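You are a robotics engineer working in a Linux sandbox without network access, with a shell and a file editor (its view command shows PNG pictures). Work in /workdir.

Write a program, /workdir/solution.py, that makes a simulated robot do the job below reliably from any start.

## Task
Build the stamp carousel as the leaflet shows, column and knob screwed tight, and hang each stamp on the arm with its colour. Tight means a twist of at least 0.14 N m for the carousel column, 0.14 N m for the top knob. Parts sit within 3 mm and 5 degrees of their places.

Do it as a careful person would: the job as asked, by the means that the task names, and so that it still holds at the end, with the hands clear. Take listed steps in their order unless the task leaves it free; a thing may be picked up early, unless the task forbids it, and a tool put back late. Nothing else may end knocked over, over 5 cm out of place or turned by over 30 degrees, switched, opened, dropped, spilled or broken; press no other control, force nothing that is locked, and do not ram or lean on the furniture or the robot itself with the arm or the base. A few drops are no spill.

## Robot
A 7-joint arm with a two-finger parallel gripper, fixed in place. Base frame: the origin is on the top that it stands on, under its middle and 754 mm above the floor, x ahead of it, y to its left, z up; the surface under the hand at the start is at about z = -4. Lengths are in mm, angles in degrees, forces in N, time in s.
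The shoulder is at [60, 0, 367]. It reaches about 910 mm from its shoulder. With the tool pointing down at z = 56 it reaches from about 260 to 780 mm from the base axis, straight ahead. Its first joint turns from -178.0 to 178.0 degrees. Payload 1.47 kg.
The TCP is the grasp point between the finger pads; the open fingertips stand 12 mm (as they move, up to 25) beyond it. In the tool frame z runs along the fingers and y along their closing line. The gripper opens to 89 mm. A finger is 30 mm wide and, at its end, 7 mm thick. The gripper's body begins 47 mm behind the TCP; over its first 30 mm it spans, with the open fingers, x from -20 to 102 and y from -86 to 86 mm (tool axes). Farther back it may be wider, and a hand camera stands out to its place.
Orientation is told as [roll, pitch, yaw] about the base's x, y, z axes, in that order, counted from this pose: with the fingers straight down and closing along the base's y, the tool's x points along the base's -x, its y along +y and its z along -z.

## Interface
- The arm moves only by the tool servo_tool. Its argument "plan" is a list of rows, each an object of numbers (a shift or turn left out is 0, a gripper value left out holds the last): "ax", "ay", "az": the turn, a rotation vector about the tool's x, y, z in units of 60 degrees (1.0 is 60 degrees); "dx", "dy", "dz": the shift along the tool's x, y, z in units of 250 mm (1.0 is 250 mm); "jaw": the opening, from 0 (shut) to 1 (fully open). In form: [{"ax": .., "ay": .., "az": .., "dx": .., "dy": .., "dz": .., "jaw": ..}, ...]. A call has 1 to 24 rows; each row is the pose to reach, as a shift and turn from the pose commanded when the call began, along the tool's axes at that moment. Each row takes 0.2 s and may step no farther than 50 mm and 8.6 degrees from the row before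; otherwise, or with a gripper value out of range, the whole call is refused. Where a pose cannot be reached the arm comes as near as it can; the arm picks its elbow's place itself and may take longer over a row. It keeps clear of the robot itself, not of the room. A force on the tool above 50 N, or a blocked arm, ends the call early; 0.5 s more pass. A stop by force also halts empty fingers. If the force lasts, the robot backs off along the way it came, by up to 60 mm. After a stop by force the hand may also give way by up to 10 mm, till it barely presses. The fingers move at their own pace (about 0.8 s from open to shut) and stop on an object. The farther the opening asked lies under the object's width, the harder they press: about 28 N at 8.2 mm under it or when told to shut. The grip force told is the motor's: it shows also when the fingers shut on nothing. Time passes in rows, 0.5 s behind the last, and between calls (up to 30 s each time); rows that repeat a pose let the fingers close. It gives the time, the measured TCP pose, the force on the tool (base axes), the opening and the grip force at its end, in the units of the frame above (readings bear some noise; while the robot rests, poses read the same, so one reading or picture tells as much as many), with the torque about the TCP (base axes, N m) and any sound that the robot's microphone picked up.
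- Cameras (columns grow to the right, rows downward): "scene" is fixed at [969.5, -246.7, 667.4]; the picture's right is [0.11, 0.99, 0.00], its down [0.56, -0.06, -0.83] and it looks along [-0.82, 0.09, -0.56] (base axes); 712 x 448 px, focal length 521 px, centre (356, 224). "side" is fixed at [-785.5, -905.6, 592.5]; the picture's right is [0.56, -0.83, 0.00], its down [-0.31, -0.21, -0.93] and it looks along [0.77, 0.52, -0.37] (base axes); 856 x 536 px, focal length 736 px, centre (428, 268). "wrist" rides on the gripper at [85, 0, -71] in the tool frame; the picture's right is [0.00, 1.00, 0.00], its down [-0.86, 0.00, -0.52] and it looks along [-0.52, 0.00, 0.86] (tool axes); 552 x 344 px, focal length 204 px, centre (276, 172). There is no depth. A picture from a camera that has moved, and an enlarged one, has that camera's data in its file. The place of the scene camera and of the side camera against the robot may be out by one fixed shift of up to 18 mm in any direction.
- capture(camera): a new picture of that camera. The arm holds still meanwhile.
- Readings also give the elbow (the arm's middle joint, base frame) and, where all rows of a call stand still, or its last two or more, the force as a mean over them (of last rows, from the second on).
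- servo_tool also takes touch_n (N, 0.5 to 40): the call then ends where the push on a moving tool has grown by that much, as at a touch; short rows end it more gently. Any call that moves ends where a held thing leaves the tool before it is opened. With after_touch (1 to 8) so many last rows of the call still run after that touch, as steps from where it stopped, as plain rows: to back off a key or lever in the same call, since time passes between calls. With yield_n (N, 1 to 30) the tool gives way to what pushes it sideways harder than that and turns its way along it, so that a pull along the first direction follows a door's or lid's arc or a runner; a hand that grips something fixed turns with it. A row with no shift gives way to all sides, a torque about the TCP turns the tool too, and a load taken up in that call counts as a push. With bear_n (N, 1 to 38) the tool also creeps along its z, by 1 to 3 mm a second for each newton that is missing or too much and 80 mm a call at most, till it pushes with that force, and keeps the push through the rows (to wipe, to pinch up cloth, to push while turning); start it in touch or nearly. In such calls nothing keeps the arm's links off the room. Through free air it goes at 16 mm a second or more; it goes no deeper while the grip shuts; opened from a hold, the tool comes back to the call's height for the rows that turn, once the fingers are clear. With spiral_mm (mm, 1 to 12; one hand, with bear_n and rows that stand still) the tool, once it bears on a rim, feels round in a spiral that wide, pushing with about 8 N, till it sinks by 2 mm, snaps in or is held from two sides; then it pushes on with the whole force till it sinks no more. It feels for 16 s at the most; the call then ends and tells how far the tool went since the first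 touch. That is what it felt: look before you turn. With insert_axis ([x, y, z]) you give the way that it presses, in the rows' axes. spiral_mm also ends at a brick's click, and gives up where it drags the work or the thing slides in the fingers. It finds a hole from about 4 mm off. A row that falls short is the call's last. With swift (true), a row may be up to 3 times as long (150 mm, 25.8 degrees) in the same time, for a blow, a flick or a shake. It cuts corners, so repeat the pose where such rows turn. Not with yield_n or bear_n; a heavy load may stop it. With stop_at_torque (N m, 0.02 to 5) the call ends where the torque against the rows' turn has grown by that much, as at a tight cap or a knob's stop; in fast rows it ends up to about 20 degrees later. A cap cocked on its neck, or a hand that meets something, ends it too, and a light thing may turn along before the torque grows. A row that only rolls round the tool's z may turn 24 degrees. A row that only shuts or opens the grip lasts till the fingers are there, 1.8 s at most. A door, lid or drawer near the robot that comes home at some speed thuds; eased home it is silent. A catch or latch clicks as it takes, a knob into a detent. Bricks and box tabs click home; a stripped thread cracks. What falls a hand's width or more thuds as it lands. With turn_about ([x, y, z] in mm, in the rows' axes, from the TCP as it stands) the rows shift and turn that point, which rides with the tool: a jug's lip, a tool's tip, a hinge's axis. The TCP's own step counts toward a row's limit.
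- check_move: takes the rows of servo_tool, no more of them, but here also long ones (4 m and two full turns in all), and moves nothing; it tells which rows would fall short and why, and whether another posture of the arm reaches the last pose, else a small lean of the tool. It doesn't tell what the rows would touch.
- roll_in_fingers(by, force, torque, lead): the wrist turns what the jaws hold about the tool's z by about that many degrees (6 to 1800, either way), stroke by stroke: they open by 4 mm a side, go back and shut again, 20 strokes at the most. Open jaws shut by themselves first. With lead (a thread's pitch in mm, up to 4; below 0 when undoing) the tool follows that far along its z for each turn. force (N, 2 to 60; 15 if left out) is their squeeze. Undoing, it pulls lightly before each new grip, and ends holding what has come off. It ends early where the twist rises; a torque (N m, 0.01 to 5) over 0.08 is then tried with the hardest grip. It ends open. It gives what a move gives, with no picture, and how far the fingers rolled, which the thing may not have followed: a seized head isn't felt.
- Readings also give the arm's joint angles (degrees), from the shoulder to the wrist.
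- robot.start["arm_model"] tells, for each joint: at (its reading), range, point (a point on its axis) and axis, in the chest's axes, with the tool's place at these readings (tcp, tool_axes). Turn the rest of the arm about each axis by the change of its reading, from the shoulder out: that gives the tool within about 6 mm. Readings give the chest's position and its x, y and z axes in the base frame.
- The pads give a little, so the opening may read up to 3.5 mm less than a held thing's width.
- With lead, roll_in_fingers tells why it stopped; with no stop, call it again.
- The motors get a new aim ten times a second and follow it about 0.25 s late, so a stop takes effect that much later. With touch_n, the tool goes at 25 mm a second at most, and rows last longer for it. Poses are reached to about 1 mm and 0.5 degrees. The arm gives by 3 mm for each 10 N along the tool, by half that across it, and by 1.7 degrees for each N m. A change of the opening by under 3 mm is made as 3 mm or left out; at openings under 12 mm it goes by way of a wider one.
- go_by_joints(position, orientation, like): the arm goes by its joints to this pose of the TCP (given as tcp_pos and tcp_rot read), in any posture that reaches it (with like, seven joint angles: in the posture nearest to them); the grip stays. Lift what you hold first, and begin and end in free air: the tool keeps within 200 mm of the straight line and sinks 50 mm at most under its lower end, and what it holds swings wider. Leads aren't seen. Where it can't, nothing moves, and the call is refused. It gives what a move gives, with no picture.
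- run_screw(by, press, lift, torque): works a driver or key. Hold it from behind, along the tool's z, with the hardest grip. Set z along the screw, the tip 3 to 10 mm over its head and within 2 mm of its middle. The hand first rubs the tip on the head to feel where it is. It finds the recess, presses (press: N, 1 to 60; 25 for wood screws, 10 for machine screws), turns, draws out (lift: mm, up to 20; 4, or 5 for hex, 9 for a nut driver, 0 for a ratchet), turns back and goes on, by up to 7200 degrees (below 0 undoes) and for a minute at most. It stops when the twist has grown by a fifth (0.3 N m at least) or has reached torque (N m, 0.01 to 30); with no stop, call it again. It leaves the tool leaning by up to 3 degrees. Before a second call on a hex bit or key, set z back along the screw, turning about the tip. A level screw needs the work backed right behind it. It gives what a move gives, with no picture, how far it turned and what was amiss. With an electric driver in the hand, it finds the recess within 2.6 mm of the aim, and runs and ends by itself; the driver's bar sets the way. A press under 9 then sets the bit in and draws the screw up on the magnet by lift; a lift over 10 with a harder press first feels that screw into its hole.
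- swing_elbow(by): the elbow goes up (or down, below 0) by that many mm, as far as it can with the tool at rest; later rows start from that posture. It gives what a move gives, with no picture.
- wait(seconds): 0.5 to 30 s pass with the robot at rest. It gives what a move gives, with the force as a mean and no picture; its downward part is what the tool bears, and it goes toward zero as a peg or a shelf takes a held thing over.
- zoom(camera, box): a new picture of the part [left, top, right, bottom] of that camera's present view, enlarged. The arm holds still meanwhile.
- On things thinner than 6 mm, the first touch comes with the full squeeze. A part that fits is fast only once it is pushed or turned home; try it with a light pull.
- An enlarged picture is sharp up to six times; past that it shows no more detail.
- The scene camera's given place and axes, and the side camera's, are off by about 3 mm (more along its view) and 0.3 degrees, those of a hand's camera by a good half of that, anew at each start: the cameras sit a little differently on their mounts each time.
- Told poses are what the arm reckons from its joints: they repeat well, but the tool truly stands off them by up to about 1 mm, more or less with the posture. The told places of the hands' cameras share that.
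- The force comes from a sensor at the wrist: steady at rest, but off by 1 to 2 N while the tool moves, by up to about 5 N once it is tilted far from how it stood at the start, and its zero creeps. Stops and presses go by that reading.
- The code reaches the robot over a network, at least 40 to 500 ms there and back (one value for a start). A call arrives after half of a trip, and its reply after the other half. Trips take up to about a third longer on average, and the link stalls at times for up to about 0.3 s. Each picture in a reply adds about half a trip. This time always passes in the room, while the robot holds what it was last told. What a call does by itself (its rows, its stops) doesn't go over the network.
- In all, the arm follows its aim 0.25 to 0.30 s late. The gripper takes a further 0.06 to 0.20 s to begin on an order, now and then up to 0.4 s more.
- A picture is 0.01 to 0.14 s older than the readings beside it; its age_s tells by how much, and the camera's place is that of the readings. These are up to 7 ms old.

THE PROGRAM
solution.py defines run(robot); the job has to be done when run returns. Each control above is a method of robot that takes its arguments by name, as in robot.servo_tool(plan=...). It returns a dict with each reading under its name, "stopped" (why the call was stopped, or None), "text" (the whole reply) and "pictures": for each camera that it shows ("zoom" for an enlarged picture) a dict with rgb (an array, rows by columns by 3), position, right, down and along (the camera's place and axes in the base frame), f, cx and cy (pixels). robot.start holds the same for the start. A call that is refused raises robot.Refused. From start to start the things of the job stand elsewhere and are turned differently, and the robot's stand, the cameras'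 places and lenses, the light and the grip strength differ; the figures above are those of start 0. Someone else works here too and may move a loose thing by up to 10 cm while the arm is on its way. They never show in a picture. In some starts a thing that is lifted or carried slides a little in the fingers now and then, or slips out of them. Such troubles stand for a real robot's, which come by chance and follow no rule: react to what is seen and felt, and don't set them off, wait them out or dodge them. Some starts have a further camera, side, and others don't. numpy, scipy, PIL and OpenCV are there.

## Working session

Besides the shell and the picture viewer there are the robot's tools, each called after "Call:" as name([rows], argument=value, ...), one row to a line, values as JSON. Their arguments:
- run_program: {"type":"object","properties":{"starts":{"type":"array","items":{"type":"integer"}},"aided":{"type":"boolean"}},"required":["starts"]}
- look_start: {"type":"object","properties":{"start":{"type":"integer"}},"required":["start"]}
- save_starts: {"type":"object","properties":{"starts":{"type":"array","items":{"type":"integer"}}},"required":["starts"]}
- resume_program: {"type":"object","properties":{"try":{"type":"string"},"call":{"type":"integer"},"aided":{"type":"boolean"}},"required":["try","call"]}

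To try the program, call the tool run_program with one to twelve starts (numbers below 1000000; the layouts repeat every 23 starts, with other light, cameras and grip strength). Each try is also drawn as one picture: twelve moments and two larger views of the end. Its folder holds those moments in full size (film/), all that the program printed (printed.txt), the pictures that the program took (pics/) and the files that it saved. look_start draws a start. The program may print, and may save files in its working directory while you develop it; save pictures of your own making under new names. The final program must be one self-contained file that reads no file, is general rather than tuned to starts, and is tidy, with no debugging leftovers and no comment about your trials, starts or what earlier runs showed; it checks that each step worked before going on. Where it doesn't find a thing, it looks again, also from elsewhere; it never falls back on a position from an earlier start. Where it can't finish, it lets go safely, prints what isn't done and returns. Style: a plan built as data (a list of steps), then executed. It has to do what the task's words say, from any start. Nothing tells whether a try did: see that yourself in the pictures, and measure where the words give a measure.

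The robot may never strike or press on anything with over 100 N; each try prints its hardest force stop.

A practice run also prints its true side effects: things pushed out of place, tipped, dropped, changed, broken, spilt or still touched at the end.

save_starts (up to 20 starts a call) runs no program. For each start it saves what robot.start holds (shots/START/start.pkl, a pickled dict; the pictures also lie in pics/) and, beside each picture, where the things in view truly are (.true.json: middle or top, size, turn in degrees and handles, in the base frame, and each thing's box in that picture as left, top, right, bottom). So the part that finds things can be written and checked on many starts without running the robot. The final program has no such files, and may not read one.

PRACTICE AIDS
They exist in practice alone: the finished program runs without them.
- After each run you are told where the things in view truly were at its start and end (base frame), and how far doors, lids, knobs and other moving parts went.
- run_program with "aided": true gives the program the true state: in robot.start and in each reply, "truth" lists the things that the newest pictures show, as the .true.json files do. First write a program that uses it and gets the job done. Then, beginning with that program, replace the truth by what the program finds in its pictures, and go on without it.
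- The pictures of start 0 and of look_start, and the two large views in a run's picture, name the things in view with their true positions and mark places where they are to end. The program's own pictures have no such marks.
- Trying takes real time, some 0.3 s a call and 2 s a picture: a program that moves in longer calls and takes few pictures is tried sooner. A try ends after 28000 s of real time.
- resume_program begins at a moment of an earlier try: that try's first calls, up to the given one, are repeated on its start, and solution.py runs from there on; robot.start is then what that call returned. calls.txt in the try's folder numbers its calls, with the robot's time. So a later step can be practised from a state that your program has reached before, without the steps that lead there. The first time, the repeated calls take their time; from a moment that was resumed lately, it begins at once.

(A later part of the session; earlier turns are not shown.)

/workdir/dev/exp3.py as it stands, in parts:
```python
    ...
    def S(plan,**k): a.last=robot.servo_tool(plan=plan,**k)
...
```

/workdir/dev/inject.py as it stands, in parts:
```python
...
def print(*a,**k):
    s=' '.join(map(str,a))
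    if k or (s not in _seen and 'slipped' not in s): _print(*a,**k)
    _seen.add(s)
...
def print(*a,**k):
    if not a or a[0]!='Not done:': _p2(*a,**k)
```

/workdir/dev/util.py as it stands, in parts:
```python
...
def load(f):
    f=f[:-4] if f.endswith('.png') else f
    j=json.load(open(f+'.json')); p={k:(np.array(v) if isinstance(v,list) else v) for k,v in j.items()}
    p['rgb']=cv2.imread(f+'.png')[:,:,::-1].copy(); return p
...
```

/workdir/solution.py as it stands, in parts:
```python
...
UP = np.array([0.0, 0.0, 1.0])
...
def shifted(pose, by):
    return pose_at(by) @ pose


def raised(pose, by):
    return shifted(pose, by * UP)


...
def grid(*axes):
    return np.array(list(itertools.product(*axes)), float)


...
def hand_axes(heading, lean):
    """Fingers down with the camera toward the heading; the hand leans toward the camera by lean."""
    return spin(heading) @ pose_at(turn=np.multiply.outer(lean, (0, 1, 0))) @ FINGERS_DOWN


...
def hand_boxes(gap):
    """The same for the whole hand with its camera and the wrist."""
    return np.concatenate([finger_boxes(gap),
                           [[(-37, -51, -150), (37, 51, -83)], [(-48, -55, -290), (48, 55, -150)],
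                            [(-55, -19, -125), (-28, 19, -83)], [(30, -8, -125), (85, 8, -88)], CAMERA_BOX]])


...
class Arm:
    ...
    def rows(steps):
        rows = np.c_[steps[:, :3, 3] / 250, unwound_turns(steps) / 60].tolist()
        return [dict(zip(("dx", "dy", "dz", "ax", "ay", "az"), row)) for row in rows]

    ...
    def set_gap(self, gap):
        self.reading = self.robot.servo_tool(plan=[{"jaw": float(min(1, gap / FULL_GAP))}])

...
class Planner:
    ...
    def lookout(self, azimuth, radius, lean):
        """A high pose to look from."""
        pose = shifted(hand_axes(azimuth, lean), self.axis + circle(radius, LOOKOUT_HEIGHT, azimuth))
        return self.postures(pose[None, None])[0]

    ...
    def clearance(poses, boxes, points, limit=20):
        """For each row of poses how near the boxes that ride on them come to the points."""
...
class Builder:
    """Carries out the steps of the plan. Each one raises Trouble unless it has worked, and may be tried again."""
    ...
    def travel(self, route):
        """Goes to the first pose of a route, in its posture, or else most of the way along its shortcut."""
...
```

Call:
run_program(starts=[200,201,202,203,204,205,206,207,208,209,210,211])

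```text
start 200: the program ran to its end; ended at 1055 s after 507 calls; force stops 0; side effects: car red on the floor; picture: runs/036_start200/film.png
truly, at the start (base frame, mm): carousel foot middle [234.0, -108.0, 6.0], turned -74.0 degrees; spacer tube middle [264.0, 269.0, 40.0], turned -88.0 degrees; round stamp middle [42.0, -236.0, 25.0], turned 29.0 degrees; round stamp middle [390.0, -456.0, 25.0], turned -122.0 degrees; round stamp middle [9.0, -374.0, 25.0], turned -114.0 degrees; round stamp middle [281.0, -506.0, 25.0], turned 157.0 degrees; large wheel middle [252.0, 113.0, 3.0], turned -65.0 degrees; round stamp middle [142.0, -307.0, 25.0], turned 74.0 degrees; round stamp middle [399.0, -80.0, 25.0], turned 5.0 degrees; round stamp middle [287.0, -370.0, 25.0], turned 0.0 degrees; round stamp middle [227.0, -296.0, 25.0], turned -103.0 degrees; small wheel middle [341.0, -270.0, 3.0], turned -3.0 degrees; carousel column middle [204.0, 267.0, 104.0], turned -88.0 degrees; top knob middle [237.0, 324.0, 2.0], turned 83.0 degrees; leaflet middle [501.0, 167.0, 124.0], turned -88.0 degrees; peg board middle [264.0, 269.0, 7.0], turned -88.0 degrees
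truly, at the end (base frame, mm): carousel foot middle [370.0, 84.0, 6.0], turned -26.0 degrees; spacer tube middle [370.0, 84.0, 145.0], turned -27.0 degrees; round stamp middle [23.0, 738.0, -725.0], turned -103.0 degrees; round stamp middle [327.0, 164.0, 7.0], turned 171.0 degrees; round stamp middle [433.0, -77.0, 7.0], turned -112.0 degrees; round stamp middle [151.0, 285.0, 7.0], turned -171.0 degrees; large wheel middle [370.0, 84.0, 98.0], turned 159.0 degrees; round stamp middle [142.0, -307.0, 25.0], turned 74.0 degrees; round stamp middle [397.0, -81.0, 25.0], turned 5.0 degrees; round stamp middle [287.0, -370.0, 25.0], turned 0.0 degrees; round stamp middle [227.0, -296.0, 25.0], turned -103.0 degrees; small wheel middle [563.0, -62.0, 5.0], turned 98.0 degrees; carousel column middle [370.0, 84.0, 112.0], turned 110.0 degrees; top knob middle [229.0, 34.0, 5.0], turned 137.0 degrees; leaflet middle [554.0, 182.0, 124.0], turned -88.0 degrees; peg board middle [263.0, 270.0, 7.0], turned -88.0 degrees
truly, parts that move: neighbouring cable flap turns from 0 (shut) to 105 (open) degrees: 96.6 at the start, 96.6 to 96.6 on the way, 96.6 at the end
screw on the knob - the knob has turned in the fingers
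screw on the knob - the knob cannot go to its place as it was held
screw on the knob - the knob slipped out of the fingers
screw on the knob - the arm fell short of its goal
screw on the knob - stopped in row 13: the force on the tool changed by as much as was ask
screw on the knob - stopped in row 8: the force on the tool changed by as much as was aske
screw on the knob - stopped in row 16: the force on the tool changed by as much as was ask
screw on the knob - stopped in row 14: the force on the tool changed by as much as was ask
screw on the knob - stopped in row 9: the force on the tool changed by as much as was aske
Stopped: stopped in row 9: the force on the tool changed by as much as was asked; the commanded pose now lies on the row's line, as far along as the tool got.
Not done: screw on the knob; tighten the knob; hang the white stamp; hang the teal stamp; hang the purple stamp; hang the orange stamp; inspect the carousel

start 201: the program ran to its end; ended at 1015 s after 641 calls; force stops 0; side effects: none; picture: runs/036_start201/film.png
truly, at the start (base frame, mm): carousel foot middle [225.0, -223.0, 5.0], turned -39.0 degrees; spacer tube middle [402.0, 120.0, 39.0], turned -131.0 degrees; round stamp middle [-7.0, -426.0, 25.0], turned 41.0 degrees; round stamp middle [26.0, -257.0, 25.0], turned -146.0 degrees; round stamp middle [-121.0, -293.0, 25.0], turned -171.0 degrees; round stamp middle [-69.0, -209.0, 25.0], turned -58.0 degrees; large wheel middle [294.0, -1.0, 2.0], turned -84.0 degrees; round stamp middle [-85.0, -424.0, 25.0], turned -76.0 degrees; round stamp middle [-43.0, -354.0, 25.0], turned -129.0 degrees; round stamp middle [131.0, -337.0, 25.0], turned -18.0 degrees; round stamp middle [-7.0, -561.0, 25.0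], turned -33.0 degrees; small wheel middle [93.0, -474.0, 2.0], turned 157.0 degrees; carousel column middle [357.0, 159.0, 103.0], turned -131.0 degrees; top knob middle [477.0, 84.0, 14.0], turned -40.0 degrees; leaflet middle [512.0, -166.0, 124.0], turned -131.0 degrees; peg board middle [402.0, 120.0, 7.0], turned -131.0 degrees
truly, at the end (base frame, mm): carousel foot middle [224.0, -225.0, 5.0], turned -41.0 degrees; spacer tube middle [224.0, -226.0, 144.0], turned 56.0 degrees; round stamp middle [163.0, -206.0, 77.0], turned 111.0 degrees; round stamp middle [205.0, -287.0, 77.0], turned -115.0 degrees; round stamp middle [286.0, -245.0, 77.0], turned 39.0 degrees; round stamp middle [243.0, -164.0, 77.0], turned 103.0 degrees; large wheel middle [224.0, -225.0, 97.0], turned 163.0 degrees; round stamp middle [185.0, -213.0, 171.0], turned 41.0 degrees; round stamp middle [211.0, -264.0, 171.0], turned -120.0 degrees; round stamp middle [263.0, -238.0, 171.0], turned 45.0 degrees; round stamp middle [236.0, -187.0, 171.0], turned 62.0 degrees; small wheel middle [224.0, -226.0, 191.0], turned 162.0 degrees; carousel column middle [224.0, -225.0, 111.0], turned 143.0 degrees; top knob middle [224.0, -225.0, 214.0], turned 66.0 degrees
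truly, parts that move: neighbouring cable flap turns from 0 (shut) to 105 (open) degrees: 100 at the start, 100 to 100 on the way, 100 at the end
slide on the spacer - the spacer slipped out of the fingers
hang the orange stamp - the orange stamp slipped out of the fingers

start 202: the program ran to its end; ended at 1145 s after 709 calls; force stops 0; side effects: none; picture: runs/036_start202/film.png
truly, at the start (base frame, mm): carousel foot middle [261.0, -84.0, 14.0], turned -86.0 degrees; spacer tube middle [202.0, 292.0, 48.0], turned -86.0 degrees; round stamp middle [78.0, -401.0, 33.0], turned 97.0 degrees; round stamp middle [195.0, -234.0, 33.0], turned -86.0 degrees; round stamp middle [134.0, -297.0, 33.0], turned -23.0 degrees; round stamp middle [417.0, -353.0, 33.0], turned -177.0 degrees; large wheel middle [229.0, 135.0, 11.0], turned -55.0 degrees; round stamp middle [278.0, -263.0, 33.0], turned -90.0 degrees; round stamp middle [219.0, -302.0, 33.0], turned 28.0 degrees; round stamp middle [320.0, -477.0, 33.0], turned -66.0 degrees; round stamp middle [137.0, -459.0, 33.0], turned 107.0 degrees; small wheel middle [403.0, -242.0, 11.0], turned -20.0 degrees; carousel column middle [142.0, 287.0, 112.0], turned -86.0 degrees; top knob middle [218.0, 341.0, 10.0], turned -151.0 degrees
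truly, at the end (base frame, mm): carousel foot middle [262.0, -88.0, 14.0], turned -92.0 degrees; spacer tube middle [262.0, -88.0, 153.0], turned 133.0 degrees; round stamp middle [324.0, -71.0, 86.0], turned 42.0 degrees; round stamp middle [246.0, -25.0, 86.0], turned -2.0 degrees; round stamp middle [200.0, -104.0, 86.0], turned -75.0 degrees; round stamp middle [279.0, -150.0, 86.0], turned -41.0 degrees; large wheel middle [262.0, -88.0, 106.0], turned 15.0 degrees; round stamp middle [302.0, -79.0, 180.0], turned 7.0 degrees; round stamp middle [254.0, -49.0, 180.0], turned 69.0 degrees; round stamp middle [223.0, -97.0, 180.0], turned 102.0 degrees; round stamp middle [271.0, -127.0, 180.0], turned -2.0 degrees; small wheel middle [262.0, -88.0, 200.0], turned 13.0 degrees; carousel column middle [262.0, -88.0, 120.0], turned 82.0 degrees; top knob middle [262.0, -88.0, 223.0], turned -119.0 degrees
truly, parts that move: neighbouring cable flap turns from 0 (shut) to 105 (open) degrees: 97.7 at the start, 97.7 to 97.7 on the way, 97.7 at the end
screw on the knob - the knob has turned in the fingers
screw on the knob - the thread of the knob has not caught
screw on the knob - the knob has turned in the fingers

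start 203: the program ran to its end; ended at 939 s after 612 calls; force stops 0; side effects: none; picture: runs/036_start203/film.png
truly, at the start (base frame, mm): carousel foot middle [301.0, -177.0, 8.0], turned -87.0 degrees; spacer tube middle [279.0, 149.0, 42.0], turned -90.0 degrees; round stamp middle [36.0, -422.0, 27.0], turned -173.0 degrees; round stamp middle [393.0, -294.0, 27.0], turned 80.0 degrees; round stamp middle [118.0, -361.0, 27.0], turned 169.0 degrees; round stamp middle [222.0, -658.0, 27.0], turned -179.0 degrees; large wheel middle [302.0, 16.0, 5.0], turned 178.0 degrees; round stamp middle [245.0, -474.0, 27.0], turned -143.0 degrees; round stamp middle [134.0, -234.0, 27.0], turned 47.0 degrees; round stamp middle [387.0, -527.0, 27.0], turned 61.0 degrees; round stamp middle [287.0, -531.0, 27.0], turned 162.0 degrees; small wheel middle [387.0, -401.0, 6.0], turned 158.0 degrees; carousel column middle [219.0, 149.0, 106.0], turned -90.0 degrees; top knob middle [244.0, 232.0, 4.0], turned 155.0 degrees
truly, at the end (base frame, mm): carousel foot middle [300.0, -180.0, 8.0], turned -90.0 degrees; spacer tube middle [300.0, -180.0, 147.0], turned 136.0 degrees; round stamp middle [236.0, -183.0, 80.0], turned 164.0 degrees; round stamp middle [303.0, -244.0, 80.0], turned 86.0 degrees; round stamp middle [364.0, -177.0, 80.0], turned 109.0 degrees; round stamp middle [297.0, -115.0, 80.0], turned 109.0 degrees; large wheel middle [300.0, -180.0, 100.0], turned -177.0 degrees; round stamp middle [259.0, -183.0, 174.0], turned -80.0 degrees; round stamp middle [303.0, -220.0, 174.0], turned 55.0 degrees; round stamp middle [341.0, -177.0, 174.0], turned -137.0 degrees; round stamp middle [297.0, -140.0, 174.0], turned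 168.0 degrees; small wheel middle [300.0, -180.0, 194.0], turned -176.0 degrees; carousel column middle [300.0, -180.0, 114.0], turned -9.0 degrees; top knob middle [300.0, -180.0, 217.0], turned -61.0 degrees
truly, parts that move: neighbouring cable flap turns from 0 (shut) to 105 (open) degrees: 96.3 at the start, 96.3 to 96.3 on the way, 96.3 at the end
hang the yellow stamp - the yellow stamp was off its seat

start 204: the program ran to its end; ended at 1090 s after 717 calls; force stops 0; side effects: none; picture: runs/036_start204/film.png
truly, at the start (base frame, mm): carousel foot middle [311.0, -25.0, 8.0], turned -87.0 degrees; spacer tube middle [276.0, 335.0, 42.0], turned -86.0 degrees; round stamp middle [397.0, -396.0, 27.0], turned -77.0 degrees; round stamp middle [216.0, -251.0, 27.0], turned -146.0 degrees; round stamp middle [8.0, -222.0, 27.0], turned -39.0 degrees; round stamp middle [321.0, -345.0, 27.0], turned -117.0 degrees; large wheel middle [235.0, 170.0, 5.0], turned -66.0 degrees; round stamp middle [288.0, -239.0, 27.0], turned -36.0 degrees; round stamp middle [425.0, -58.0, 27.0], turned 131.0 degrees; round stamp middle [222.0, -152.0, 27.0], turned 27.0 degrees; round stamp middle [83.0, -321.0, 27.0], turned 158.0 degrees; small wheel middle [406.0, -200.0, 5.0], turned 79.0 degrees; carousel column middle [216.0, 331.0, 106.0], turned -86.0 degrees; top knob middle [281.0, 395.0, 4.0], turned -6.0 degrees; leaflet middle [503.0, 251.0, 126.0], turned -88.0 degrees; neighbouring cable flap middle [614.0, -231.0, 32.0], turned to 100.0 degrees (shut 0.0, open 105.0)
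truly, at the end (base frame, mm): carousel foot middle [313.0, -27.0, 8.0], turned -98.0 degrees; spacer tube middle [313.0, -27.0, 147.0], turned 89.0 degrees; round stamp middle [278.0, 27.0, 80.0], turned -91.0 degrees; round stamp middle [258.0, -62.0, 80.0], turned -159.0 degrees; round stamp middle [347.0, -82.0, 80.0], turned 129.0 degrees; round stamp middle [367.0, 7.0, 80.0], turned 161.0 degrees; large wheel middle [313.0, -28.0, 100.0], turned 122.0 degrees; round stamp middle [292.0, 7.0, 174.0], turned -33.0 degrees; round stamp middle [278.0, -48.0, 174.0], turned -63.0 degrees; round stamp middle [333.0, -62.0, 174.0], turned 33.0 degrees; round stamp middle [348.0, -8.0, 174.0], turned 134.0 degrees; small wheel middle [312.0, -27.0, 194.0], turned 120.0 degrees; carousel column middle [313.0, -27.0, 114.0], turned 45.0 degrees; top knob middle [313.0, -27.0, 217.0], turned -125.0 degrees
truly, parts that move: neighbouring cable flap turns from 0 (shut) to 105 (open) degrees: 100 at the start, 100 to 100 on the way, 100 at the end
screw on the column - the thread of the column has not caught
screw on the knob - the knob has turned in the fingers
screw on the knob - the thread of the knob has not caught
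screw on the knob - the thread of the knob has not caught

start 205: the program ran to its end; ended at 1172 s after 704 calls; force stops 0; side effects: none; picture: runs/036_start205/film.png
truly, at the start (base frame, mm): carousel foot middle [209.0, -215.0, 13.0], turned -101.0 degrees; spacer tube middle [248.0, 160.0, 47.0], turned -84.0 degrees; round stamp middle [196.0, -669.0, 32.0], turned -18.0 degrees; round stamp middle [157.0, -489.0, 32.0], turned -1.0 degrees; round stamp middle [2.0, -418.0, 32.0], turned 25.0 degrees; round stamp middle [275.0, -580.0, 32.0], turned 48.0 degrees; large wheel middle [236.0, -17.0, 10.0], turned -78.0 degrees; round stamp middle [113.0, -650.0, 32.0], turned -121.0 degrees; round stamp middle [-8.0, -318.0, 32.0], turned -147.0 degrees; round stamp middle [39.0, -544.0, 32.0], turned -83.0 degrees; round stamp middle [342.0, -176.0, 32.0], turned -170.0 degrees; small wheel middle [242.0, -374.0, 10.0], turned -13.0 degrees; carousel column middle [189.0, 154.0, 111.0], turned -84.0 degrees; top knob middle [249.0, 212.0, 9.0], turned 144.0 degrees; leaflet middle [485.0, 50.0, 132.0], turned -98.0 degrees; peg board middle [248.0, 160.0, 14.0], turned -84.0 degrees
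truly, at the end (base frame, mm): carousel foot middle [207.0, -218.0, 13.0], turned -106.0 degrees; spacer tube middle [207.0, -218.0, 152.0], turned 123.0 degrees; round stamp middle [269.0, -238.0, 85.0], turned 107.0 degrees; round stamp middle [227.0, -157.0, 85.0], turned 89.0 degrees; round stamp middle [146.0, -199.0, 85.0], turned -70.0 degrees; round stamp middle [188.0, -280.0, 85.0], turned -119.0 degrees; large wheel middle [207.0, -219.0, 105.0], turned -18.0 degrees; round stamp middle [245.0, -231.0, 179.0], turned 159.0 degrees; round stamp middle [220.0, -180.0, 179.0], turned 117.0 degrees; round stamp middle [169.0, -206.0, 179.0], turned -137.0 degrees; round stamp middle [194.0, -257.0, 179.0], turned 132.0 degrees; small wheel middle [208.0, -218.0, 199.0], turned -18.0 degrees; carousel column middle [207.0, -218.0, 119.0], turned -19.0 degrees; top knob middle [207.0, -218.0, 222.0], turned 165.0 degrees
truly, parts that move: neighbouring cable flap turns from 0 (shut) to 105 (open) degrees: 96 at the start, 96 to 96 on the way, 96 at the end
hang the yellow stamp - the yellow stamp is not where it was
screw on the knob - the knob has turned in the fingers
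screw on the knob - the thread of the knob has not caught
screw on the knob - the thread of the knob has not caught
screw on the knob - the knob is not where it was

start 206: the program ran to its end; ended at 1048 s after 629 calls; force stops 0; side effects: none; picture: runs/036_start206/film.png
truly, at the start (base frame, mm): carousel foot middle [259.0, -29.0, 7.0], turned -95.0 degrees; spacer tube middle [292.0, 320.0, 41.0], turned -95.0 degrees; round stamp middle [-9.0, -168.0, 26.0], turned -91.0 degrees; round stamp middle [351.0, -148.0, 26.0], turned 87.0 degrees; round stamp middle [260.0, -518.0, 26.0], turned 131.0 degrees; round stamp middle [189.0, -145.0, 26.0], turned -85.0 degrees; large wheel middle [267.0, 162.0, 4.0], turned -70.0 degrees; round stamp middle [126.0, -204.0, 26.0], turned -79.0 degrees; round stamp middle [141.0, -322.0, 26.0], turned 102.0 degrees; round stamp middle [145.0, -456.0, 26.0], turned 39.0 degrees; round stamp middle [328.0, -468.0, 26.0], turned 22.0 degrees; small wheel middle [331.0, -317.0, 4.0], turned -30.0 degrees; carousel column middle [232.0, 326.0, 105.0], turned -95.0 degrees; top knob middle [286.0, 380.0, 3.0], turned -168.0 degrees; neighbouring cable flap middle [527.0, -293.0, 32.0], turned to 88.3 degrees (shut 0.0, open 105.0)
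truly, at the end (base frame, mm): carousel foot middle [260.0, -29.0, 7.0], turned -97.0 degrees; spacer tube middle [260.0, -29.0, 146.0], turned 139.0 degrees; round stamp middle [206.0, -63.0, 79.0], turned -61.0 degrees; round stamp middle [294.0, -83.0, 79.0], turned 172.0 degrees; round stamp middle [315.0, 6.0, 79.0], turned 178.0 degrees; round stamp middle [226.0, 26.0, 79.0], turned 15.0 degrees; large wheel middle [260.0, -29.0, 99.0], turned -148.0 degrees; round stamp middle [224.0, -49.0, 173.0], turned 42.0 degrees; round stamp middle [279.0, -64.0, 173.0], turned 146.0 degrees; round stamp middle [295.0, -9.0, 173.0], turned 28.0 degrees; round stamp middle [240.0, 7.0, 173.0], turned 175.0 degrees; small wheel middle [260.0, -29.0, 193.0], turned -151.0 degrees; carousel column middle [260.0, -29.0, 113.0], turned 114.0 degrees; top knob middle [260.0, -29.0, 216.0], turned -26.0 degrees
truly, parts that move: neighbouring cable flap turns from 0 (shut) to 105 (open) degrees: 88.3 at the start, 88.3 to 88.3 on the way, 88.3 at the end
screw on the column - the thread of the column has not caught
slide on the large wheel - the large wheel is not where it was

start 207: the program ran to its end; ended at 1083 s after 629 calls; force stops 0; side effects: none; picture: runs/036_start207/film.png
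truly, at the start (base frame, mm): carousel foot middle [224.0, -161.0, 10.0], turned -98.0 degrees; spacer tube middle [260.0, 200.0, 44.0], turned -95.0 degrees; round stamp middle [124.0, -357.0, 30.0], turned -137.0 degrees; round stamp middle [133.0, -474.0, 30.0], turned 133.0 degrees; round stamp middle [238.0, -593.0, 30.0], turned 47.0 degrees; round stamp middle [283.0, -504.0, 30.0], turned -113.0 degrees; large wheel middle [262.0, 36.0, 7.0], turned -75.0 degrees; round stamp middle [33.0, -534.0, 30.0], turned -173.0 degrees; round stamp middle [361.0, -194.0, 30.0], turned 158.0 degrees; round stamp middle [170.0, -625.0, 30.0], turned 112.0 degrees; round stamp middle [340.0, -238.0, 30.0], turned -110.0 degrees; small wheel middle [315.0, -386.0, 7.0], turned -90.0 degrees; carousel column middle [200.0, 206.0, 109.0], turned -95.0 degrees; top knob middle [304.0, 281.0, 7.0], turned -103.0 degrees; neighbouring cable flap middle [486.0, -438.0, 36.0], turned to 89.4 degrees (shut 0.0, open 105.0)
truly, at the end (base frame, mm): carousel foot middle [226.0, -164.0, 10.0], turned -101.0 degrees; spacer tube middle [226.0, -164.0, 150.0], turned 88.0 degrees; round stamp middle [221.0, -228.0, 82.0], turned -127.0 degrees; round stamp middle [290.0, -169.0, 82.0], turned -171.0 degrees; round stamp middle [231.0, -100.0, 82.0], turned -137.0 degrees; round stamp middle [162.0, -159.0, 82.0], turned -39.0 degrees; large wheel middle [226.0, -164.0, 103.0], turned -94.0 degrees; round stamp middle [223.0, -204.0, 176.0], turned 63.0 degrees; round stamp middle [265.0, -167.0, 176.0], turned -74.0 degrees; round stamp middle [229.0, -124.0, 176.0], turned -38.0 degrees; round stamp middle [185.0, -161.0, 176.0], turned -10.0 degrees; small wheel middle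 [226.0, -164.0, 197.0], turned -94.0 degrees; carousel column middle [226.0, -164.0, 117.0], turned 21.0 degrees; top knob middle [226.0, -164.0, 220.0], turned -38.0 degrees
truly, parts that move: neighbouring cable flap turns from 0 (shut) to 105 (open) degrees: 89.4 at the start, 89.4 to 89.4 on the way, 89.4 at the end
inspect the carousel - the wheels were out of line

start 208: the program ran to its end; ended at 1107 s after 691 calls; force stops 0; side effects: none; picture: runs/036_start208/film.png
truly, at the start (base frame, mm): carousel foot middle [230.0, -197.0, 13.0], turned -116.0 degrees; spacer tube middle [284.0, 189.0, 47.0], turned -103.0 degrees; round stamp middle [172.0, -547.0, 32.0], turned -78.0 degrees; round stamp middle [2.0, -221.0, 32.0], turned 173.0 degrees; round stamp middle [-40.0, -415.0, 32.0], turned -88.0 degrees; round stamp middle [71.0, -319.0, 32.0], turned 71.0 degrees; large wheel middle [274.0, 26.0, 10.0], turned -82.0 degrees; round stamp middle [108.0, -467.0, 32.0], turned -122.0 degrees; round stamp middle [119.0, -603.0, 32.0], turned 42.0 degrees; round stamp middle [167.0, -459.0, 32.0], turned -72.0 degrees; round stamp middle [-54.0, -511.0, 32.0], turned 57.0 degrees; small wheel middle [183.0, -361.0, 10.0], turned -112.0 degrees; carousel column middle [226.0, 203.0, 111.0], turned -103.0 degrees; top knob middle [353.0, 254.0, 9.0], turned -113.0 degrees; neighbouring cable flap middle [485.0, -455.0, 38.0], turned to 97.8 degrees (shut 0.0, open 105.0)
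truly, at the end (base frame, mm): carousel foot middle [229.0, -197.0, 13.0], turned -117.0 degrees; spacer tube middle [230.0, -197.0, 152.0], turned -152.0 degrees; round stamp middle [220.0, -260.0, 85.0], turned 51.0 degrees; round stamp middle [293.0, -207.0, 85.0], turned 168.0 degrees; round stamp middle [239.0, -133.0, 85.0], turned 19.0 degrees; round stamp middle [166.0, -187.0, 85.0], turned 48.0 degrees; large wheel middle [230.0, -197.0, 105.0], turned -99.0 degrees; round stamp middle [223.0, -236.0, 179.0], turned -120.0 degrees; round stamp middle [269.0, -205.0, 179.0], turned -151.0 degrees; round stamp middle [236.0, -158.0, 179.0], turned -66.0 degrees; round stamp middle [190.0, -190.0, 179.0], turned 6.0 degrees; small wheel middle [229.0, -197.0, 199.0], turned -100.0 degrees; carousel column middle [229.0, -197.0, 119.0], turned 5.0 degrees; top knob middle [229.0, -197.0, 222.0], turned 130.0 degrees
truly, parts that move: neighbouring cable flap turns from 0 (shut) to 105 (open) degrees: 97.8 at the start, 97.8 to 97.8 on the way, 97.8 at the end
slide on the small wheel - the small wheel slipped out of the fingers
screw on the knob - the knob has turned in the fingers
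screw on the knob - the thread of the knob has not caught
screw on the knob - the thread of the knob has not caught

start 209: the program ran to its end; ended at 740 s after 394 calls; force stops 0; side effects: none; picture: runs/036_start209/film.png
truly, at the start (base frame, mm): carousel foot middle [269.0, -98.0, 12.0], turned -85.0 degrees; spacer tube middle [168.0, 275.0, 46.0], turned -83.0 degrees; round stamp middle [210.0, -593.0, 31.0], turned 99.0 degrees; round stamp middle [169.0, -210.0, 31.0], turned -121.0 degrees; round stamp middle [82.0, -272.0, 31.0], turned -162.0 degrees; round stamp middle [267.0, -599.0, 31.0], turned -163.0 degrees; large wheel middle [216.0, 121.0, 9.0], turned -73.0 degrees; round stamp middle [237.0, -340.0, 31.0], turned -100.0 degrees; round stamp middle [386.0, -164.0, 31.0], turned -99.0 degrees; round stamp middle [309.0, -417.0, 31.0], turned 173.0 degrees; round stamp middle [319.0, -477.0, 31.0], turned 119.0 degrees; small wheel middle [351.0, -279.0, 9.0], turned -179.0 degrees; carousel column middle [108.0, 267.0, 110.0], turned -83.0 degrees; top knob middle [57.0, 285.0, 8.0], turned -37.0 degrees; neighbouring cable flap middle [583.0, -308.0, 37.0], turned to 90.8 degrees (shut 0.0, open 105.0); leaflet middle [479.0, 163.0, 130.0], turned -85.0 degrees
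truly, at the end (base frame, mm): carousel foot middle [269.0, -98.0, 12.0], turned -85.0 degrees; spacer tube middle [269.0, -98.0, 151.0], turned 88.0 degrees; round stamp middle [290.0, -159.0, 84.0], turned 13.0 degrees; round stamp middle [330.0, -77.0, 84.0], turned 60.0 degrees; round stamp middle [248.0, -37.0, 84.0], turned -54.0 degrees; round stamp middle [208.0, -119.0, 84.0], turned -37.0 degrees; large wheel middle [269.0, -98.0, 104.0], turned -71.0 degrees; round stamp middle [237.0, -340.0, 31.0], turned -100.0 degrees; round stamp middle [386.0, -164.0, 31.0], turned -99.0 degrees; round stamp middle [309.0, -417.0, 31.0], turned 173.0 degrees; round stamp middle [319.0, -477.0, 31.0], turned 119.0 degrees; small wheel middle [269.0, -98.0, 198.0], turned -71.0 degrees; carousel column middle [269.0, -98.0, 118.0], turned -44.0 degrees; top knob middle [57.0, 285.0, 8.0], turned -37.0 degrees; peg board middle [168.0, 275.0, 13.0], turned -82.0 degrees
truly, parts that move: neighbouring cable flap turns from 0 (shut) to 105 (open) degrees: 90.8 at the start, 90.8 to 90.8 on the way, 90.8 at the end
screw on the knob - the arm would fall short on its route
screw on the knob - the arm would fall short on its route
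screw on the knob - the arm would fall short on its route
screw on the knob - the arm would fall short on its route
screw on the knob - the arm would fall short on its route
screw on the knob - the arm would fall short on its route
screw on the knob - the arm would fall short on its route
screw on the knob - the arm would fall short on its route
screw on the knob - the arm would fall short on its route
Stopped: the arm would fall short on its route.
Not done: screw on the knob; tighten the knob; hang the white stamp; hang the teal stamp; hang the purple stamp; hang the orange stamp; inspect the carousel

start 210: the program ran to its end; ended at 1076 s after 638 calls; force stops 0; side effects: none; picture: runs/036_start210/film.png
truly, at the start (base frame, mm): carousel foot middle [229.0, -193.0, 14.0], turned -103.0 degrees; spacer tube middle [275.0, 196.0, 48.0], turned -98.0 degrees; round stamp middle [-27.0, -395.0, 33.0], turned -71.0 degrees; round stamp middle [358.0, -218.0, 33.0], turned -91.0 degrees; round stamp middle [48.0, -518.0, 33.0], turned 24.0 degrees; round stamp middle [196.0, -451.0, 33.0], turned -21.0 degrees; large wheel middle [252.0, 33.0, 11.0], turned -60.0 degrees; round stamp middle [232.0, -520.0, 33.0], turned 160.0 degrees; round stamp middle [211.0, -337.0, 33.0], turned 173.0 degrees; round stamp middle [173.0, -557.0, 33.0], turned 102.0 degrees; round stamp middle [72.0, -382.0, 33.0], turned -126.0 degrees; small wheel middle [330.0, -374.0, 11.0], turned -72.0 degrees; carousel column middle [215.0, 204.0, 112.0], turned -98.0 degrees; top knob middle [303.0, 258.0, 10.0], turned 59.0 degrees; neighbouring cable flap middle [525.0, -448.0, 39.0], turned to 97.2 degrees (shut 0.0, open 105.0); leaflet middle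 [513.0, 50.0, 132.0], turned -100.0 degrees
truly, at the end (base frame, mm): carousel foot middle [231.0, -195.0, 14.0], turned -105.0 degrees; spacer tube middle [230.0, -195.0, 153.0], turned -70.0 degrees; round stamp middle [293.0, -210.0, 86.0], turned -119.0 degrees; round stamp middle [247.0, -132.0, 86.0], turned -22.0 degrees; round stamp middle [169.0, -178.0, 86.0], turned -134.0 degrees; round stamp middle [215.0, -257.0, 86.0], turned -161.0 degrees; large wheel middle [231.0, -194.0, 106.0], turned -14.0 degrees; round stamp middle [270.0, -204.0, 180.0], turned -41.0 degrees; round stamp middle [241.0, -155.0, 180.0], turned -84.0 degrees; round stamp middle [191.0, -184.0, 180.0], turned -89.0 degrees; round stamp middle [221.0, -234.0, 180.0], turned -122.0 degrees; small wheel middle [231.0, -195.0, 200.0], turned -14.0 degrees; carousel column middle [231.0, -195.0, 120.0], turned 23.0 degrees; top knob middle [231.0, -195.0, 223.0], turned 163.0 degrees
truly, parts that move: neighbouring cable flap turns from 0 (shut) to 105 (open) degrees: 97.2 at the start, 97.2 to 97.2 on the way, 97.2 at the end
hang the yellow stamp - the yellow stamp is not where it was

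start 211: the program ran to its end; ended at 1041 s after 605 calls; force stops 0; side effects: none; picture: runs/036_start211/film.png
truly, at the start (base frame, mm): carousel foot middle [277.0, -258.0, 13.0], turned -89.0 degrees; spacer tube middle [297.0, 96.0, 47.0], turned -91.0 degrees; round stamp middle [380.0, -768.0, 32.0], turned 22.0 degrees; round stamp middle [141.0, -288.0, 32.0], turned -75.0 degrees; round stamp middle [80.0, -574.0, 32.0], turned 22.0 degrees; round stamp middle [338.0, -620.0, 32.0], turned 152.0 degrees; large wheel middle [258.0, -61.0, 10.0], turned -70.0 degrees; round stamp middle [67.0, -398.0, 32.0], turned -166.0 degrees; round stamp middle [117.0, -343.0, 32.0], turned -159.0 degrees; round stamp middle [270.0, -722.0, 32.0], turned -21.0 degrees; round stamp middle [211.0, -479.0, 32.0], turned 89.0 degrees; small wheel middle [355.0, -460.0, 10.0], turned -45.0 degrees; carousel column middle [237.0, 97.0, 111.0], turned -91.0 degrees; top knob middle [278.0, 153.0, 9.0], turned -160.0 degrees
truly, at the end (base frame, mm): carousel foot middle [275.0, -260.0, 13.0], turned -94.0 degrees; spacer tube middle [275.0, -260.0, 152.0], turned 82.0 degrees; round stamp middle [213.0, -245.0, 85.0], turned 114.0 degrees; round stamp middle [260.0, -323.0, 85.0], turned -65.0 degrees; round stamp middle [338.0, -275.0, 85.0], turned -153.0 degrees; round stamp middle [290.0, -198.0, 85.0], turned 50.0 degrees; large wheel middle [275.0, -260.0, 105.0], turned 167.0 degrees; round stamp middle [235.0, -250.0, 179.0], turned -131.0 degrees; round stamp middle [265.0, -299.0, 179.0], turned -123.0 degrees; round stamp middle [314.0, -270.0, 179.0], turned 44.0 degrees; round stamp middle [285.0, -221.0, 179.0], turned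 82.0 degrees; small wheel middle [275.0, -260.0, 199.0], turned 166.0 degrees; carousel column middle [275.0, -260.0, 119.0], turned 47.0 degrees; top knob middle [275.0, -260.0, 222.0], turned -36.0 degrees
truly, parts that move: neighbouring cable flap turns from 0 (shut) to 105 (open) degrees: 100 at the start, 100 to 100 on the way, 100 at the end
slide on the large wheel - the large wheel is not where it was
```

```bash
cd /workdir; ./ll 036_start200 "STEP screw on knob" 400 150 "fit .* (Lstamp|Sstamp)|ENTER" | sed 's/ F \(.*\) gap/ F\1 g/' | cut -c1-128 | head -90
```

```text
STEP screw on knob
route knob cost 10 lean 10 [60. -18. -1. 136. 6. 53. 145.]
#401 [383,-200,339] F[-0.2,0.6,-0.1] g 38 
#402 [383,-200,339] F[-0.08,0.42,-0.06] g 88 
#403 go_by [258,358,337] F[-0.1,0.6,-0.1] g 88 
fit #404 knob q 0.96 [238 324 -9.9] tilt 0.1 yaw 0.0 
#406 [258,358,337] F[-0.05,0.43,-0.06] g 42 
#407 [237,321,80] F[0.4,0.2,0.2] g 42 
fit #408 knob q 0.99 [237 325 -8.7] tilt 0.1 yaw 0.0 
#409 [237,324,20] F[0.3,0.4,0.1] g 42 {t6} 
fit #410 knob q 0.89 [237 325 -8.9] tilt 0.1 yaw -0.0 
#411 [237,324,20] F[0.14,0.51,-0.01] g 27 
#412 [237,324,44] F[0.0,0.6,-0.3] g 27 
carry cost 5.7 h 51
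#414 [292,47,219] F[-0.1,0.4,-0.4] g 27 
fit #417 knob q 0.75 [290 47 189] tilt 0.2 yaw -45 
fit #418 knob q 0.85 [291 47 196] tilt 44 yaw -44 
HOLD 5 knob [6.78 0.3 -4.59] turn [-0.48 -44.29 -0.58] q 0.85 
#419 [235,-108,252] F[0.1,0.5,-0.4] g 27 
fit #420 knob q 0.71 [236. -108 229] tilt 44 yaw 0.8 
fit #421 knob q 0.87 [234. -110 232] tilt 60 yaw 0.7 
HOLD knob [-1.4 0.17 -1.18] turn [-0.19 -16 0.12] q 0.87 
TROUBLE the knob has turned in the fingers
STEP screw on knob
SETDOWN
route knob cost inf
#422 [387,-170,336] F[0.0,0.3,-0.6] g 27 
#423 go_by [258,358,336] F[-0.1,0.4,-0.2] g 27 
fit #425 knob q 0.72 [259. 360 307. ] tilt 2.9 yaw 0.1 
fit #426 knob q 0.93 [258 357 314. ] tilt 44 yaw 0.7 
HOLD 5 knob [7.85 0.15 -5.64] turn [-0.43 -44.15 -0.5 ] q 0.93 
#427 [237,323,81] F[0.0,0.5,-0.4] g 27 {t8} 
fit #428 knob q 0.96 [237 322 58] tilt 45 yaw 0.4 
HOLD knob [-0.18 -0.01 0.11] turn [-0.06 -0.37 -0.03] q 0.96 
#429 [237,323,34] F[-0.3,0.4,-0.4] g 27 {t3} 
#430 [237,323,20] F[-0.1,0.8,-0.1] g 27 {t3} STOP row 9: touch
#431 [237,323,20] F[-0.13,0.61,-0.26] g 41 
#432 [237,323,85] F[0.2,0.3,-0.3] g 41 
TROUBLE the knob cannot go to its place as it was held
STEP screw on knob
route knob cost 15 lean 45 [34. -19. 24. 133. 8. 66. -37.]
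#433 [259,358,336] F[-0.1,0.2,-0.5] g 41 
#434 [259,358,336] F[-0.05,0.35,-0.29] g 88 
#435 go_by [248,327,337] F[-0.1,0.6,-0.5] g 88 
fit #436 knob q 0.55 [236 328 -6.6] tilt 35 yaw -5.4 
#438 [248,327,336] F[0.03,0.66,-0.37] g 41 
#439 [237,307,88] F[0.3,0.2,-0.6] g 41 
fit #440 knob q 0.59 [236 327 -7.3] tilt 26 yaw -0.2 
#441 [239,322,23] F[0.2,0.2,0.0] g 41 {t6} 
fit #442 knob q 0.85 [236 323 -9.3] tilt 2.4 yaw 0.1 
#443 [239,322,24] F[-0.14,0.44,0.38] g 28 
#444 [238,322,47] F[0.1,0.5,-0.4] g 28 
carry cost 9.6 h 53
#446 [286,82,82] F[-0.1,0.5,0.1] g 0.0 STOP row 18: the held thing left the tool; the commanded pose is now the measured one 
TROUBLE the knob slipped out of the fingers
STEP screw on knob
#447 [248,326,337] F[-0.1,0.5,-0.1] g 0.0 
#448 [248,326,336] F[0.01,0.35,-0.11] g 88 
#449 go_by [418,125,440] F[0.0,0.2,-0.2] g 88 
examine knob [230. 32. -8.] 20
fit #452 knob q 0.45 [231. 33. -8.6] tilt 0.0 yaw 0.0 
fit #452 knob q 0.62 [229 32 -3.2] tilt 21 yaw 11 
fit #452 knob q 0.65 [227 33 -0.8] tilt 31 yaw 10 
fit #452 knob q 0.83 [237 38 5. ] tilt 91 yaw -133 
route knob cost 25 lean 65 [22. -13. 1. 128. -10. 88. -21.]
#453 go_by [354,79,336] F[-0.2,0.3,0.0] g 88 
fit #454 knob q 0.91 [235 38 5. ] tilt 90 yaw -133 
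#457 [354,79,336] F[-0.1,0.39,-0.08] g 42 
#458 [228,30,85] F[0.0,0.4,0.2] g 42 {t8} 
fit #459 knob q 1.00 [233 38 4.5] tilt 90 yaw -133 
BORE -0.72 -0.07
#460 [231,33,84] F[0.0,0.6,-0.1] g 42 {t6} {'out of reach,approached as far as the arm can': "row 19 (row 19: the arm would meet
TROUBLE the arm fell short of its goal
STEP screw on knob
route knob cost 23 lean -49 [54. -9. -24. 126. -14. 101. -13.]
#461 [231,33,84] F[0.0,0.5,-0.2] g 42 {'out of reach,approached as far as the arm can': "row 1 (row 1: the arm would meet the ro
#462 [351,78,332] F[0.1,1.4,-15] g 42 
#463 [351,77,332] F[0.14,0.58,-15.93] g 88 
#464 go_by [309,73,331] F[-0.2,-0.7,-15] g 88 
#466 [309,74,332] F[-0.03,0.33,-16.11] g 42 
#467 [243,48,168] F[-3.5,3.8,-2.8] g 42 {t8} STOP row 13: touch
TROUBLE row 13: touch
STEP screw on knob
route knob cost 25 lean 49 [-51. -31. 70. 127. 5. 99. 139.]
#468 [310,69,332] F[1.2,1.2,-16] g 42 
#469 [310,69,332] F[0.07,0.64,-15.97] g 88 
#470 go_by [306,80,375] F[0.1,0.5,0.1] g 88 {'heard': 'thud,thud,thud,thud'}
#471 go_by [311,75,335] F[0.0,0.1,-0.5] g 88 {'heard': 'thud'}
fit #472 knob q 0.63 [221 23 4. ] tilt 88 yaw 46 
#475 [311,76,337] F[-0.04,0.41,-0.12] g 42 
```

```bash
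cd /workdir; grep -n "SLID_IN_FINGERS =" dev/src_030/50*; ./ll 036_start209 "STEP screw on knob" 400 190 "fit|ENTER|servo|STEP|TROUBLE|go_by" | sed 's/would fall short: //; s/the arm would//; s/another posture.*/AP/' | head -20; for r in runs/0[23]*; do n=${r##*start}; [ $((n%23)) = 2 ] && echo $r $(grep -m1 "route knob" $r/log.txt) $(grep -c "fall short" $r/log.txt); done 2>/dev/null
```

```text
9:SLID_IN_FINGERS = np.array([5, 0.4, 6, 0.5, 17, 2])
route knob cost 21 lean 35 [43. -14. 23. 130. 31. 89. 41.]
#365 check row 3,4 (row 3:  meet the robot's body; short by 31 mm and 0.0 degrees; AP
route knob cost 26 lean 35 [84. -14. 27. 130. -22. 84. -49.]
#369 check row 3,4 (row 3:  meet the robot's body; short by 29 mm and 0.0 degrees; AP
route knob cost 29 lean 35 [69. -13. -2. 130. 27. 86. 45.]
#371 check row 3,4 (row 3:  meet the robot's body; short by 29 mm and 0.0 degrees; AP
route knob cost 32 lean -35 [69. -13. -2. 130. 27. 86. -135.]
#374 check row 3 (row 3:  meet the robot's body; short by 27 mm and 0.0 degrees; AP
route knob cost 34 lean 35 [54. -23. 53. 131. -13. 81. -59.]
#378 check row 3,4 (row 3:  meet the robot's body; short by 32 mm and 0.0 degrees; AP
route knob cost 36 lean 35 [17. -19. 46. 129. 36. 93. 36.]
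#381 check row 3,4 (row 3:  meet the robot's body; short by 31 mm and 0.0 degrees; AP
route knob cost 42 lean 35 [97. -15. -27. 131. 22. 83. 50.]
#384 check row 3,4 (row 3:  meet the robot's body; short by 31 mm and 0.0 degrees; AP
route knob cost 43 lean -35 [69. -13. -2. 130. 27. 86. -135.]
#387 check row 3,4 (row 3:  meet the robot's body; short by 32 mm and 0.0 degrees; AP
route knob cost 51 lean -35 [69. -13. -2. 130. 27. 86. -135.]
#390 check row 3,4 (row 3:  meet the robot's body; short by 32 mm and 0.0 degrees; AP
END cpu 207.388332585
runs/020_start2 0
runs/021_start2 615 route knob cost 10.4 lean 10 [ 84. -17. -1. 132. 10. 70. 65.] 12
runs/023_start2
runs/024_start25 985 route knob cost 11.5 lean -0 [ 91. -18. 0. 132. -0. 65. -74.] 6
runs/028_start48 665 route knob cost 14.4 lean 35 [ 43. -14. 23. 129. 31. 89. 41.] 2
runs/030_start117 2
runs/031_start140 0
runs/035_start163 0
runs/036_start209 849 route knob cost 21.9 lean 35 [ 43. -14. 23. 130. 31. 89. 41.] 18
```

```bash
cd /workdir; ./tb 036_start204 10 1 1 110; ./tb 036_start206 3 0 1 110;  ./tb 036_start205 5 8 1 100; ./tb 036_start210 4 0 1 100; ./tb 036_start211 4 0 1 100;  ./tb 036_start206 4 0 2 100
```

```text
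HOLD column [0.55 -0.02 -0.65] turn [-0.12 0.02 -0.04] q 0.78 
fit #97 foot q 1.00 [311.6 -25.1 -7. ] tilt 0.2 yaw 0.0 
#98 [311.3,-25.2,219.5] F [0.1,0.1,-0.9] gap 9.5 [3,-37,-9,168,-8,49,-30] 
#99 wait t 92.9 [311.3,-25.1,219.5] F [0.14,-0.06,-0.96] gap 9.5 [3,-37,-9,168,-8,49,-30] 
#100 [311.6,-25.3,209.1] F [-0.1,-0.1,0.1] gap 9.5 [2,-35,-10,169,-8,46,-30] {'touch_n': 3} STOP row 13: touch
#101 [310.8,-24.6,207.4] F [0.1,-0.2,-1.2] gap 9.5 [-16,-35,12,169,10,46,57] 
#102 [310.6,-24.7,211.3] F [0.1,0.0,-1.0] gap 9.5 [-16,-36,12,168,9,47,57] 
#103 wait t 101.8 [310.6,-24.7,211.2] F [0.12,-0.01,-1.18] gap 9.5 [-16,-36,12,168,9,47,57] 
#104 [310.9,-24.9,207.1] F [0.1,0.0,-1.2] gap 9.5 [-16,-35,12,169,9,46,57] 
PULL 0.21999999999999997 height 3.8029648358826282
TROUBLE the thread of the column has not caught
STEP screw on column
#90 wait t 98.5 [257.9,-29.2,210.6] F [-0.33,0.25,-1.35] gap 10.1 [4,-54,-15,177,-15,57,27] 
#91 [258.3,-29.2,206.9] F [-0.4,0.3,-1.2] gap 10.1 [3,-53,-16,177,-15,56,27] 
PULL 0.0 height 3.9142178987787126
TROUBLE the thread of the column has not caught
#197 [244.4,-496.8,382.6] F [0.17,-0.05,-0.16] gap 37.6 [-66,10,-4,95,1,74,125] 
#198 [276.7,-581.8,129.4] F [0.5,-0.4,0.7] gap 37.6 [-67,43,-4,89,3,48,123] 
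fit #199 Lstamp q 0.93 [275.8 -580.8 -5.2] tilt 0.3 yaw 0.1 
#200 [275.7,-580.4,63.5] F [-0.2,0.2,-0.2] gap 37.6 [-68,50,-2,89,3,42,124] {'touch_n': 6} 
fit #201 Lstamp q 0.03 [275.6 -579.7 -6.1] tilt 0.3 yaw 0.1 
TROUBLE the yellow stamp is not where it was
STEP hang yellow stamp
#202 [244.5,-497.4,382.2] F [0.0,0.0,-0.1] gap 37.6 [-64,10,-6,95,1,74,124] 
#203 [244.4,-497.5,382.3] F [-0.05,-0.01,-0.08] gap 88.8 [-64,10,-6,95,1,74,124] 
#204 go_by t 296.5 [247.9,-506.7,439.9] F [-0.7,0.3,0.0] gap 88.8 [-89,-4,19,110,2,54,-1] 
examine Lstamp [258. -639. -2.] 20
fit #207 Lstamp q 0.80 [257.6 -639.7 -4.8] tilt 0.1 yaw 0.0 
ENTER True ['yellow stamp']
route yellow stamp cost 6.0 lean 10 [-52. 10. -24. 99. 10. 64. 145.]
fit #202 Sstamp q 0.84 [71.7 -381.2 -2.1] tilt 0.1 yaw 0.0 
#204 [195.9,-450.9,384.1] F [-0.54,0.27,-0.04] gap 36.8 [-67,-2,-6,109,0,72,2] 
#205 [196.7,-451.8,129.5] F [-0.4,0.1,0.4] gap 36.8 [-71,20,-2,128,1,32,1] 
fit #206 Lstamp q 0.09 [206.5 -444.3 11.6] tilt 0.1 yaw -0.1 
TROUBLE the yellow stamp is not where it was
#156 [262.5,-69.8,92.4] F [0.2,-0.4,0.1] gap 37.6 [-33,6,0,159,26,44,14] 
fit #157 large wheel q 0.89 [258.5 -58.8 -3. ] tilt 0.2 yaw -69.6 
#158 [263.6,-69.1,29.6] F [0.3,-0.3,0.3] gap 37.6 [-34,22,3,156,36,31,4] {'touch_n': 6} 
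fit #159 large wheel q 0.15 [260.7 -57.1 -1. ] tilt 0.2 yaw -71.3 
TROUBLE the large wheel is not where it was
#181 [262.8,170.7,84.7] F [0.0,0.7,0.1] gap 37.5 [52,11,2,154,-40,41,-19] 
fit #182 large wheel q 0.94 [267.1 159. -9.6] tilt 0.1 yaw -70.2 
#183 [263.8,168.3,23.1] F [-0.2,0.6,0.2] gap 37.5 [54,25,-2,150,-50,32,-9] {'touch_n': 6} 
fit #184 large wheel q 0.08 [265.2 158.8 -9.9] tilt 0.1 yaw -74.2 
TROUBLE the large wheel is not where it was
```

```bash
cd /workdir; python -c "
import pickle;S=pickle.load(open('runs/036_start209/s10.pkl','rb'));print(S['n'])"; ./mk 036_start209/s10.pkl 11; cat >> solution.py <<'E'

def _probe(b,name):
    part=b.scene.parts['knob']; out=[]; rng=np.random.default_rng(0)
    b.travel(b.planner.lookout(70,400,0))
    for gap in (89,42):
      b.arm.set_gap(gap)
      for k in range(130):
        pos=[(57,285,0),(100,275,0),(210,200,0),(200,120,0)][k%4]+rng.uniform(-20,20,3)*(1,1,0)+rng.choice([20,60])*UP
        for _ in range(200):
            g=shifted(hand_axes(rng.uniform(0,360),rng.uniform(-40,40)),pos)
            pts=grid(np.linspace(-142,142,58),np.linspace(0,218,45),[50,63,76,89,102])
            c=b.planner.clearance(g[None,None],hand_boxes(42),pts,60)[0]
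            if 0<c<45: break
        t=b.arm.robot.check_move(plan=b.arm.rows(inv(b.arm.aim)@np.array([raised(g,250),raised(g,60),g])))['text']
        out.append((gap,g,c,t))
    _pk.dump(out,open('probe.pkl','wb'))
Builder.start_thread=_probe
E
```

```text
361
```

Call:
resume_program(try="036_start209", call=361)

```text
start 209: the program ran to its end; ended at 667 s after 266 calls; force stops 0; side effects: none; picture: runs/037_start209/film.png
truly, at the start (base frame, mm): carousel foot middle [269.0, -98.0, 12.0], turned -85.0 degrees; spacer tube middle [168.0, 275.0, 46.0], turned -83.0 degrees; round stamp middle [210.0, -593.0, 31.0], turned 99.0 degrees; round stamp middle [169.0, -210.0, 31.0], turned -121.0 degrees; round stamp middle [82.0, -272.0, 31.0], turned -162.0 degrees; round stamp middle [267.0, -599.0, 31.0], turned -163.0 degrees; large wheel middle [216.0, 121.0, 9.0], turned -73.0 degrees; round stamp middle [237.0, -340.0, 31.0], turned -100.0 degrees; round stamp middle [386.0, -164.0, 31.0], turned -99.0 degrees; round stamp middle [309.0, -417.0, 31.0], turned 173.0 degrees; round stamp middle [319.0, -477.0, 31.0], turned 119.0 degrees; small wheel middle [351.0, -279.0, 9.0], turned -179.0 degrees; carousel column middle [108.0, 267.0, 110.0], turned -83.0 degrees; top knob middle [57.0, 285.0, 8.0], turned -37.0 degrees; neighbouring cable flap middle [583.0, -308.0, 37.0], turned to 90.8 degrees (shut 0.0, open 105.0); leaflet middle [479.0, 163.0, 130.0], turned -85.0 degrees
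truly, at the end (base frame, mm): carousel foot middle [269.0, -98.0, 12.0], turned -85.0 degrees; spacer tube middle [269.0, -98.0, 151.0], turned 88.0 degrees; round stamp middle [290.0, -159.0, 84.0], turned 13.0 degrees; round stamp middle [330.0, -77.0, 84.0], turned 60.0 degrees; round stamp middle [248.0, -37.0, 84.0], turned -54.0 degrees; round stamp middle [208.0, -119.0, 84.0], turned -37.0 degrees; large wheel middle [269.0, -98.0, 104.0], turned -71.0 degrees; round stamp middle [237.0, -340.0, 31.0], turned -100.0 degrees; round stamp middle [386.0, -164.0, 31.0], turned -99.0 degrees; round stamp middle [309.0, -417.0, 31.0], turned 173.0 degrees; round stamp middle [319.0, -477.0, 31.0], turned 119.0 degrees; small wheel middle [269.0, -98.0, 198.0], turned -71.0 degrees; carousel column middle [269.0, -98.0, 118.0], turned -44.0 degrees; top knob middle [57.0, 285.0, 8.0], turned -37.0 degrees; peg board middle [168.0, 275.0, 13.0], turned -82.0 degrees
truly, parts that move: neighbouring cable flap turns from 0 (shut) to 105 (open) degrees: 90.8 at the start, 90.8 to 90.8 on the way, 90.8 at the end
```

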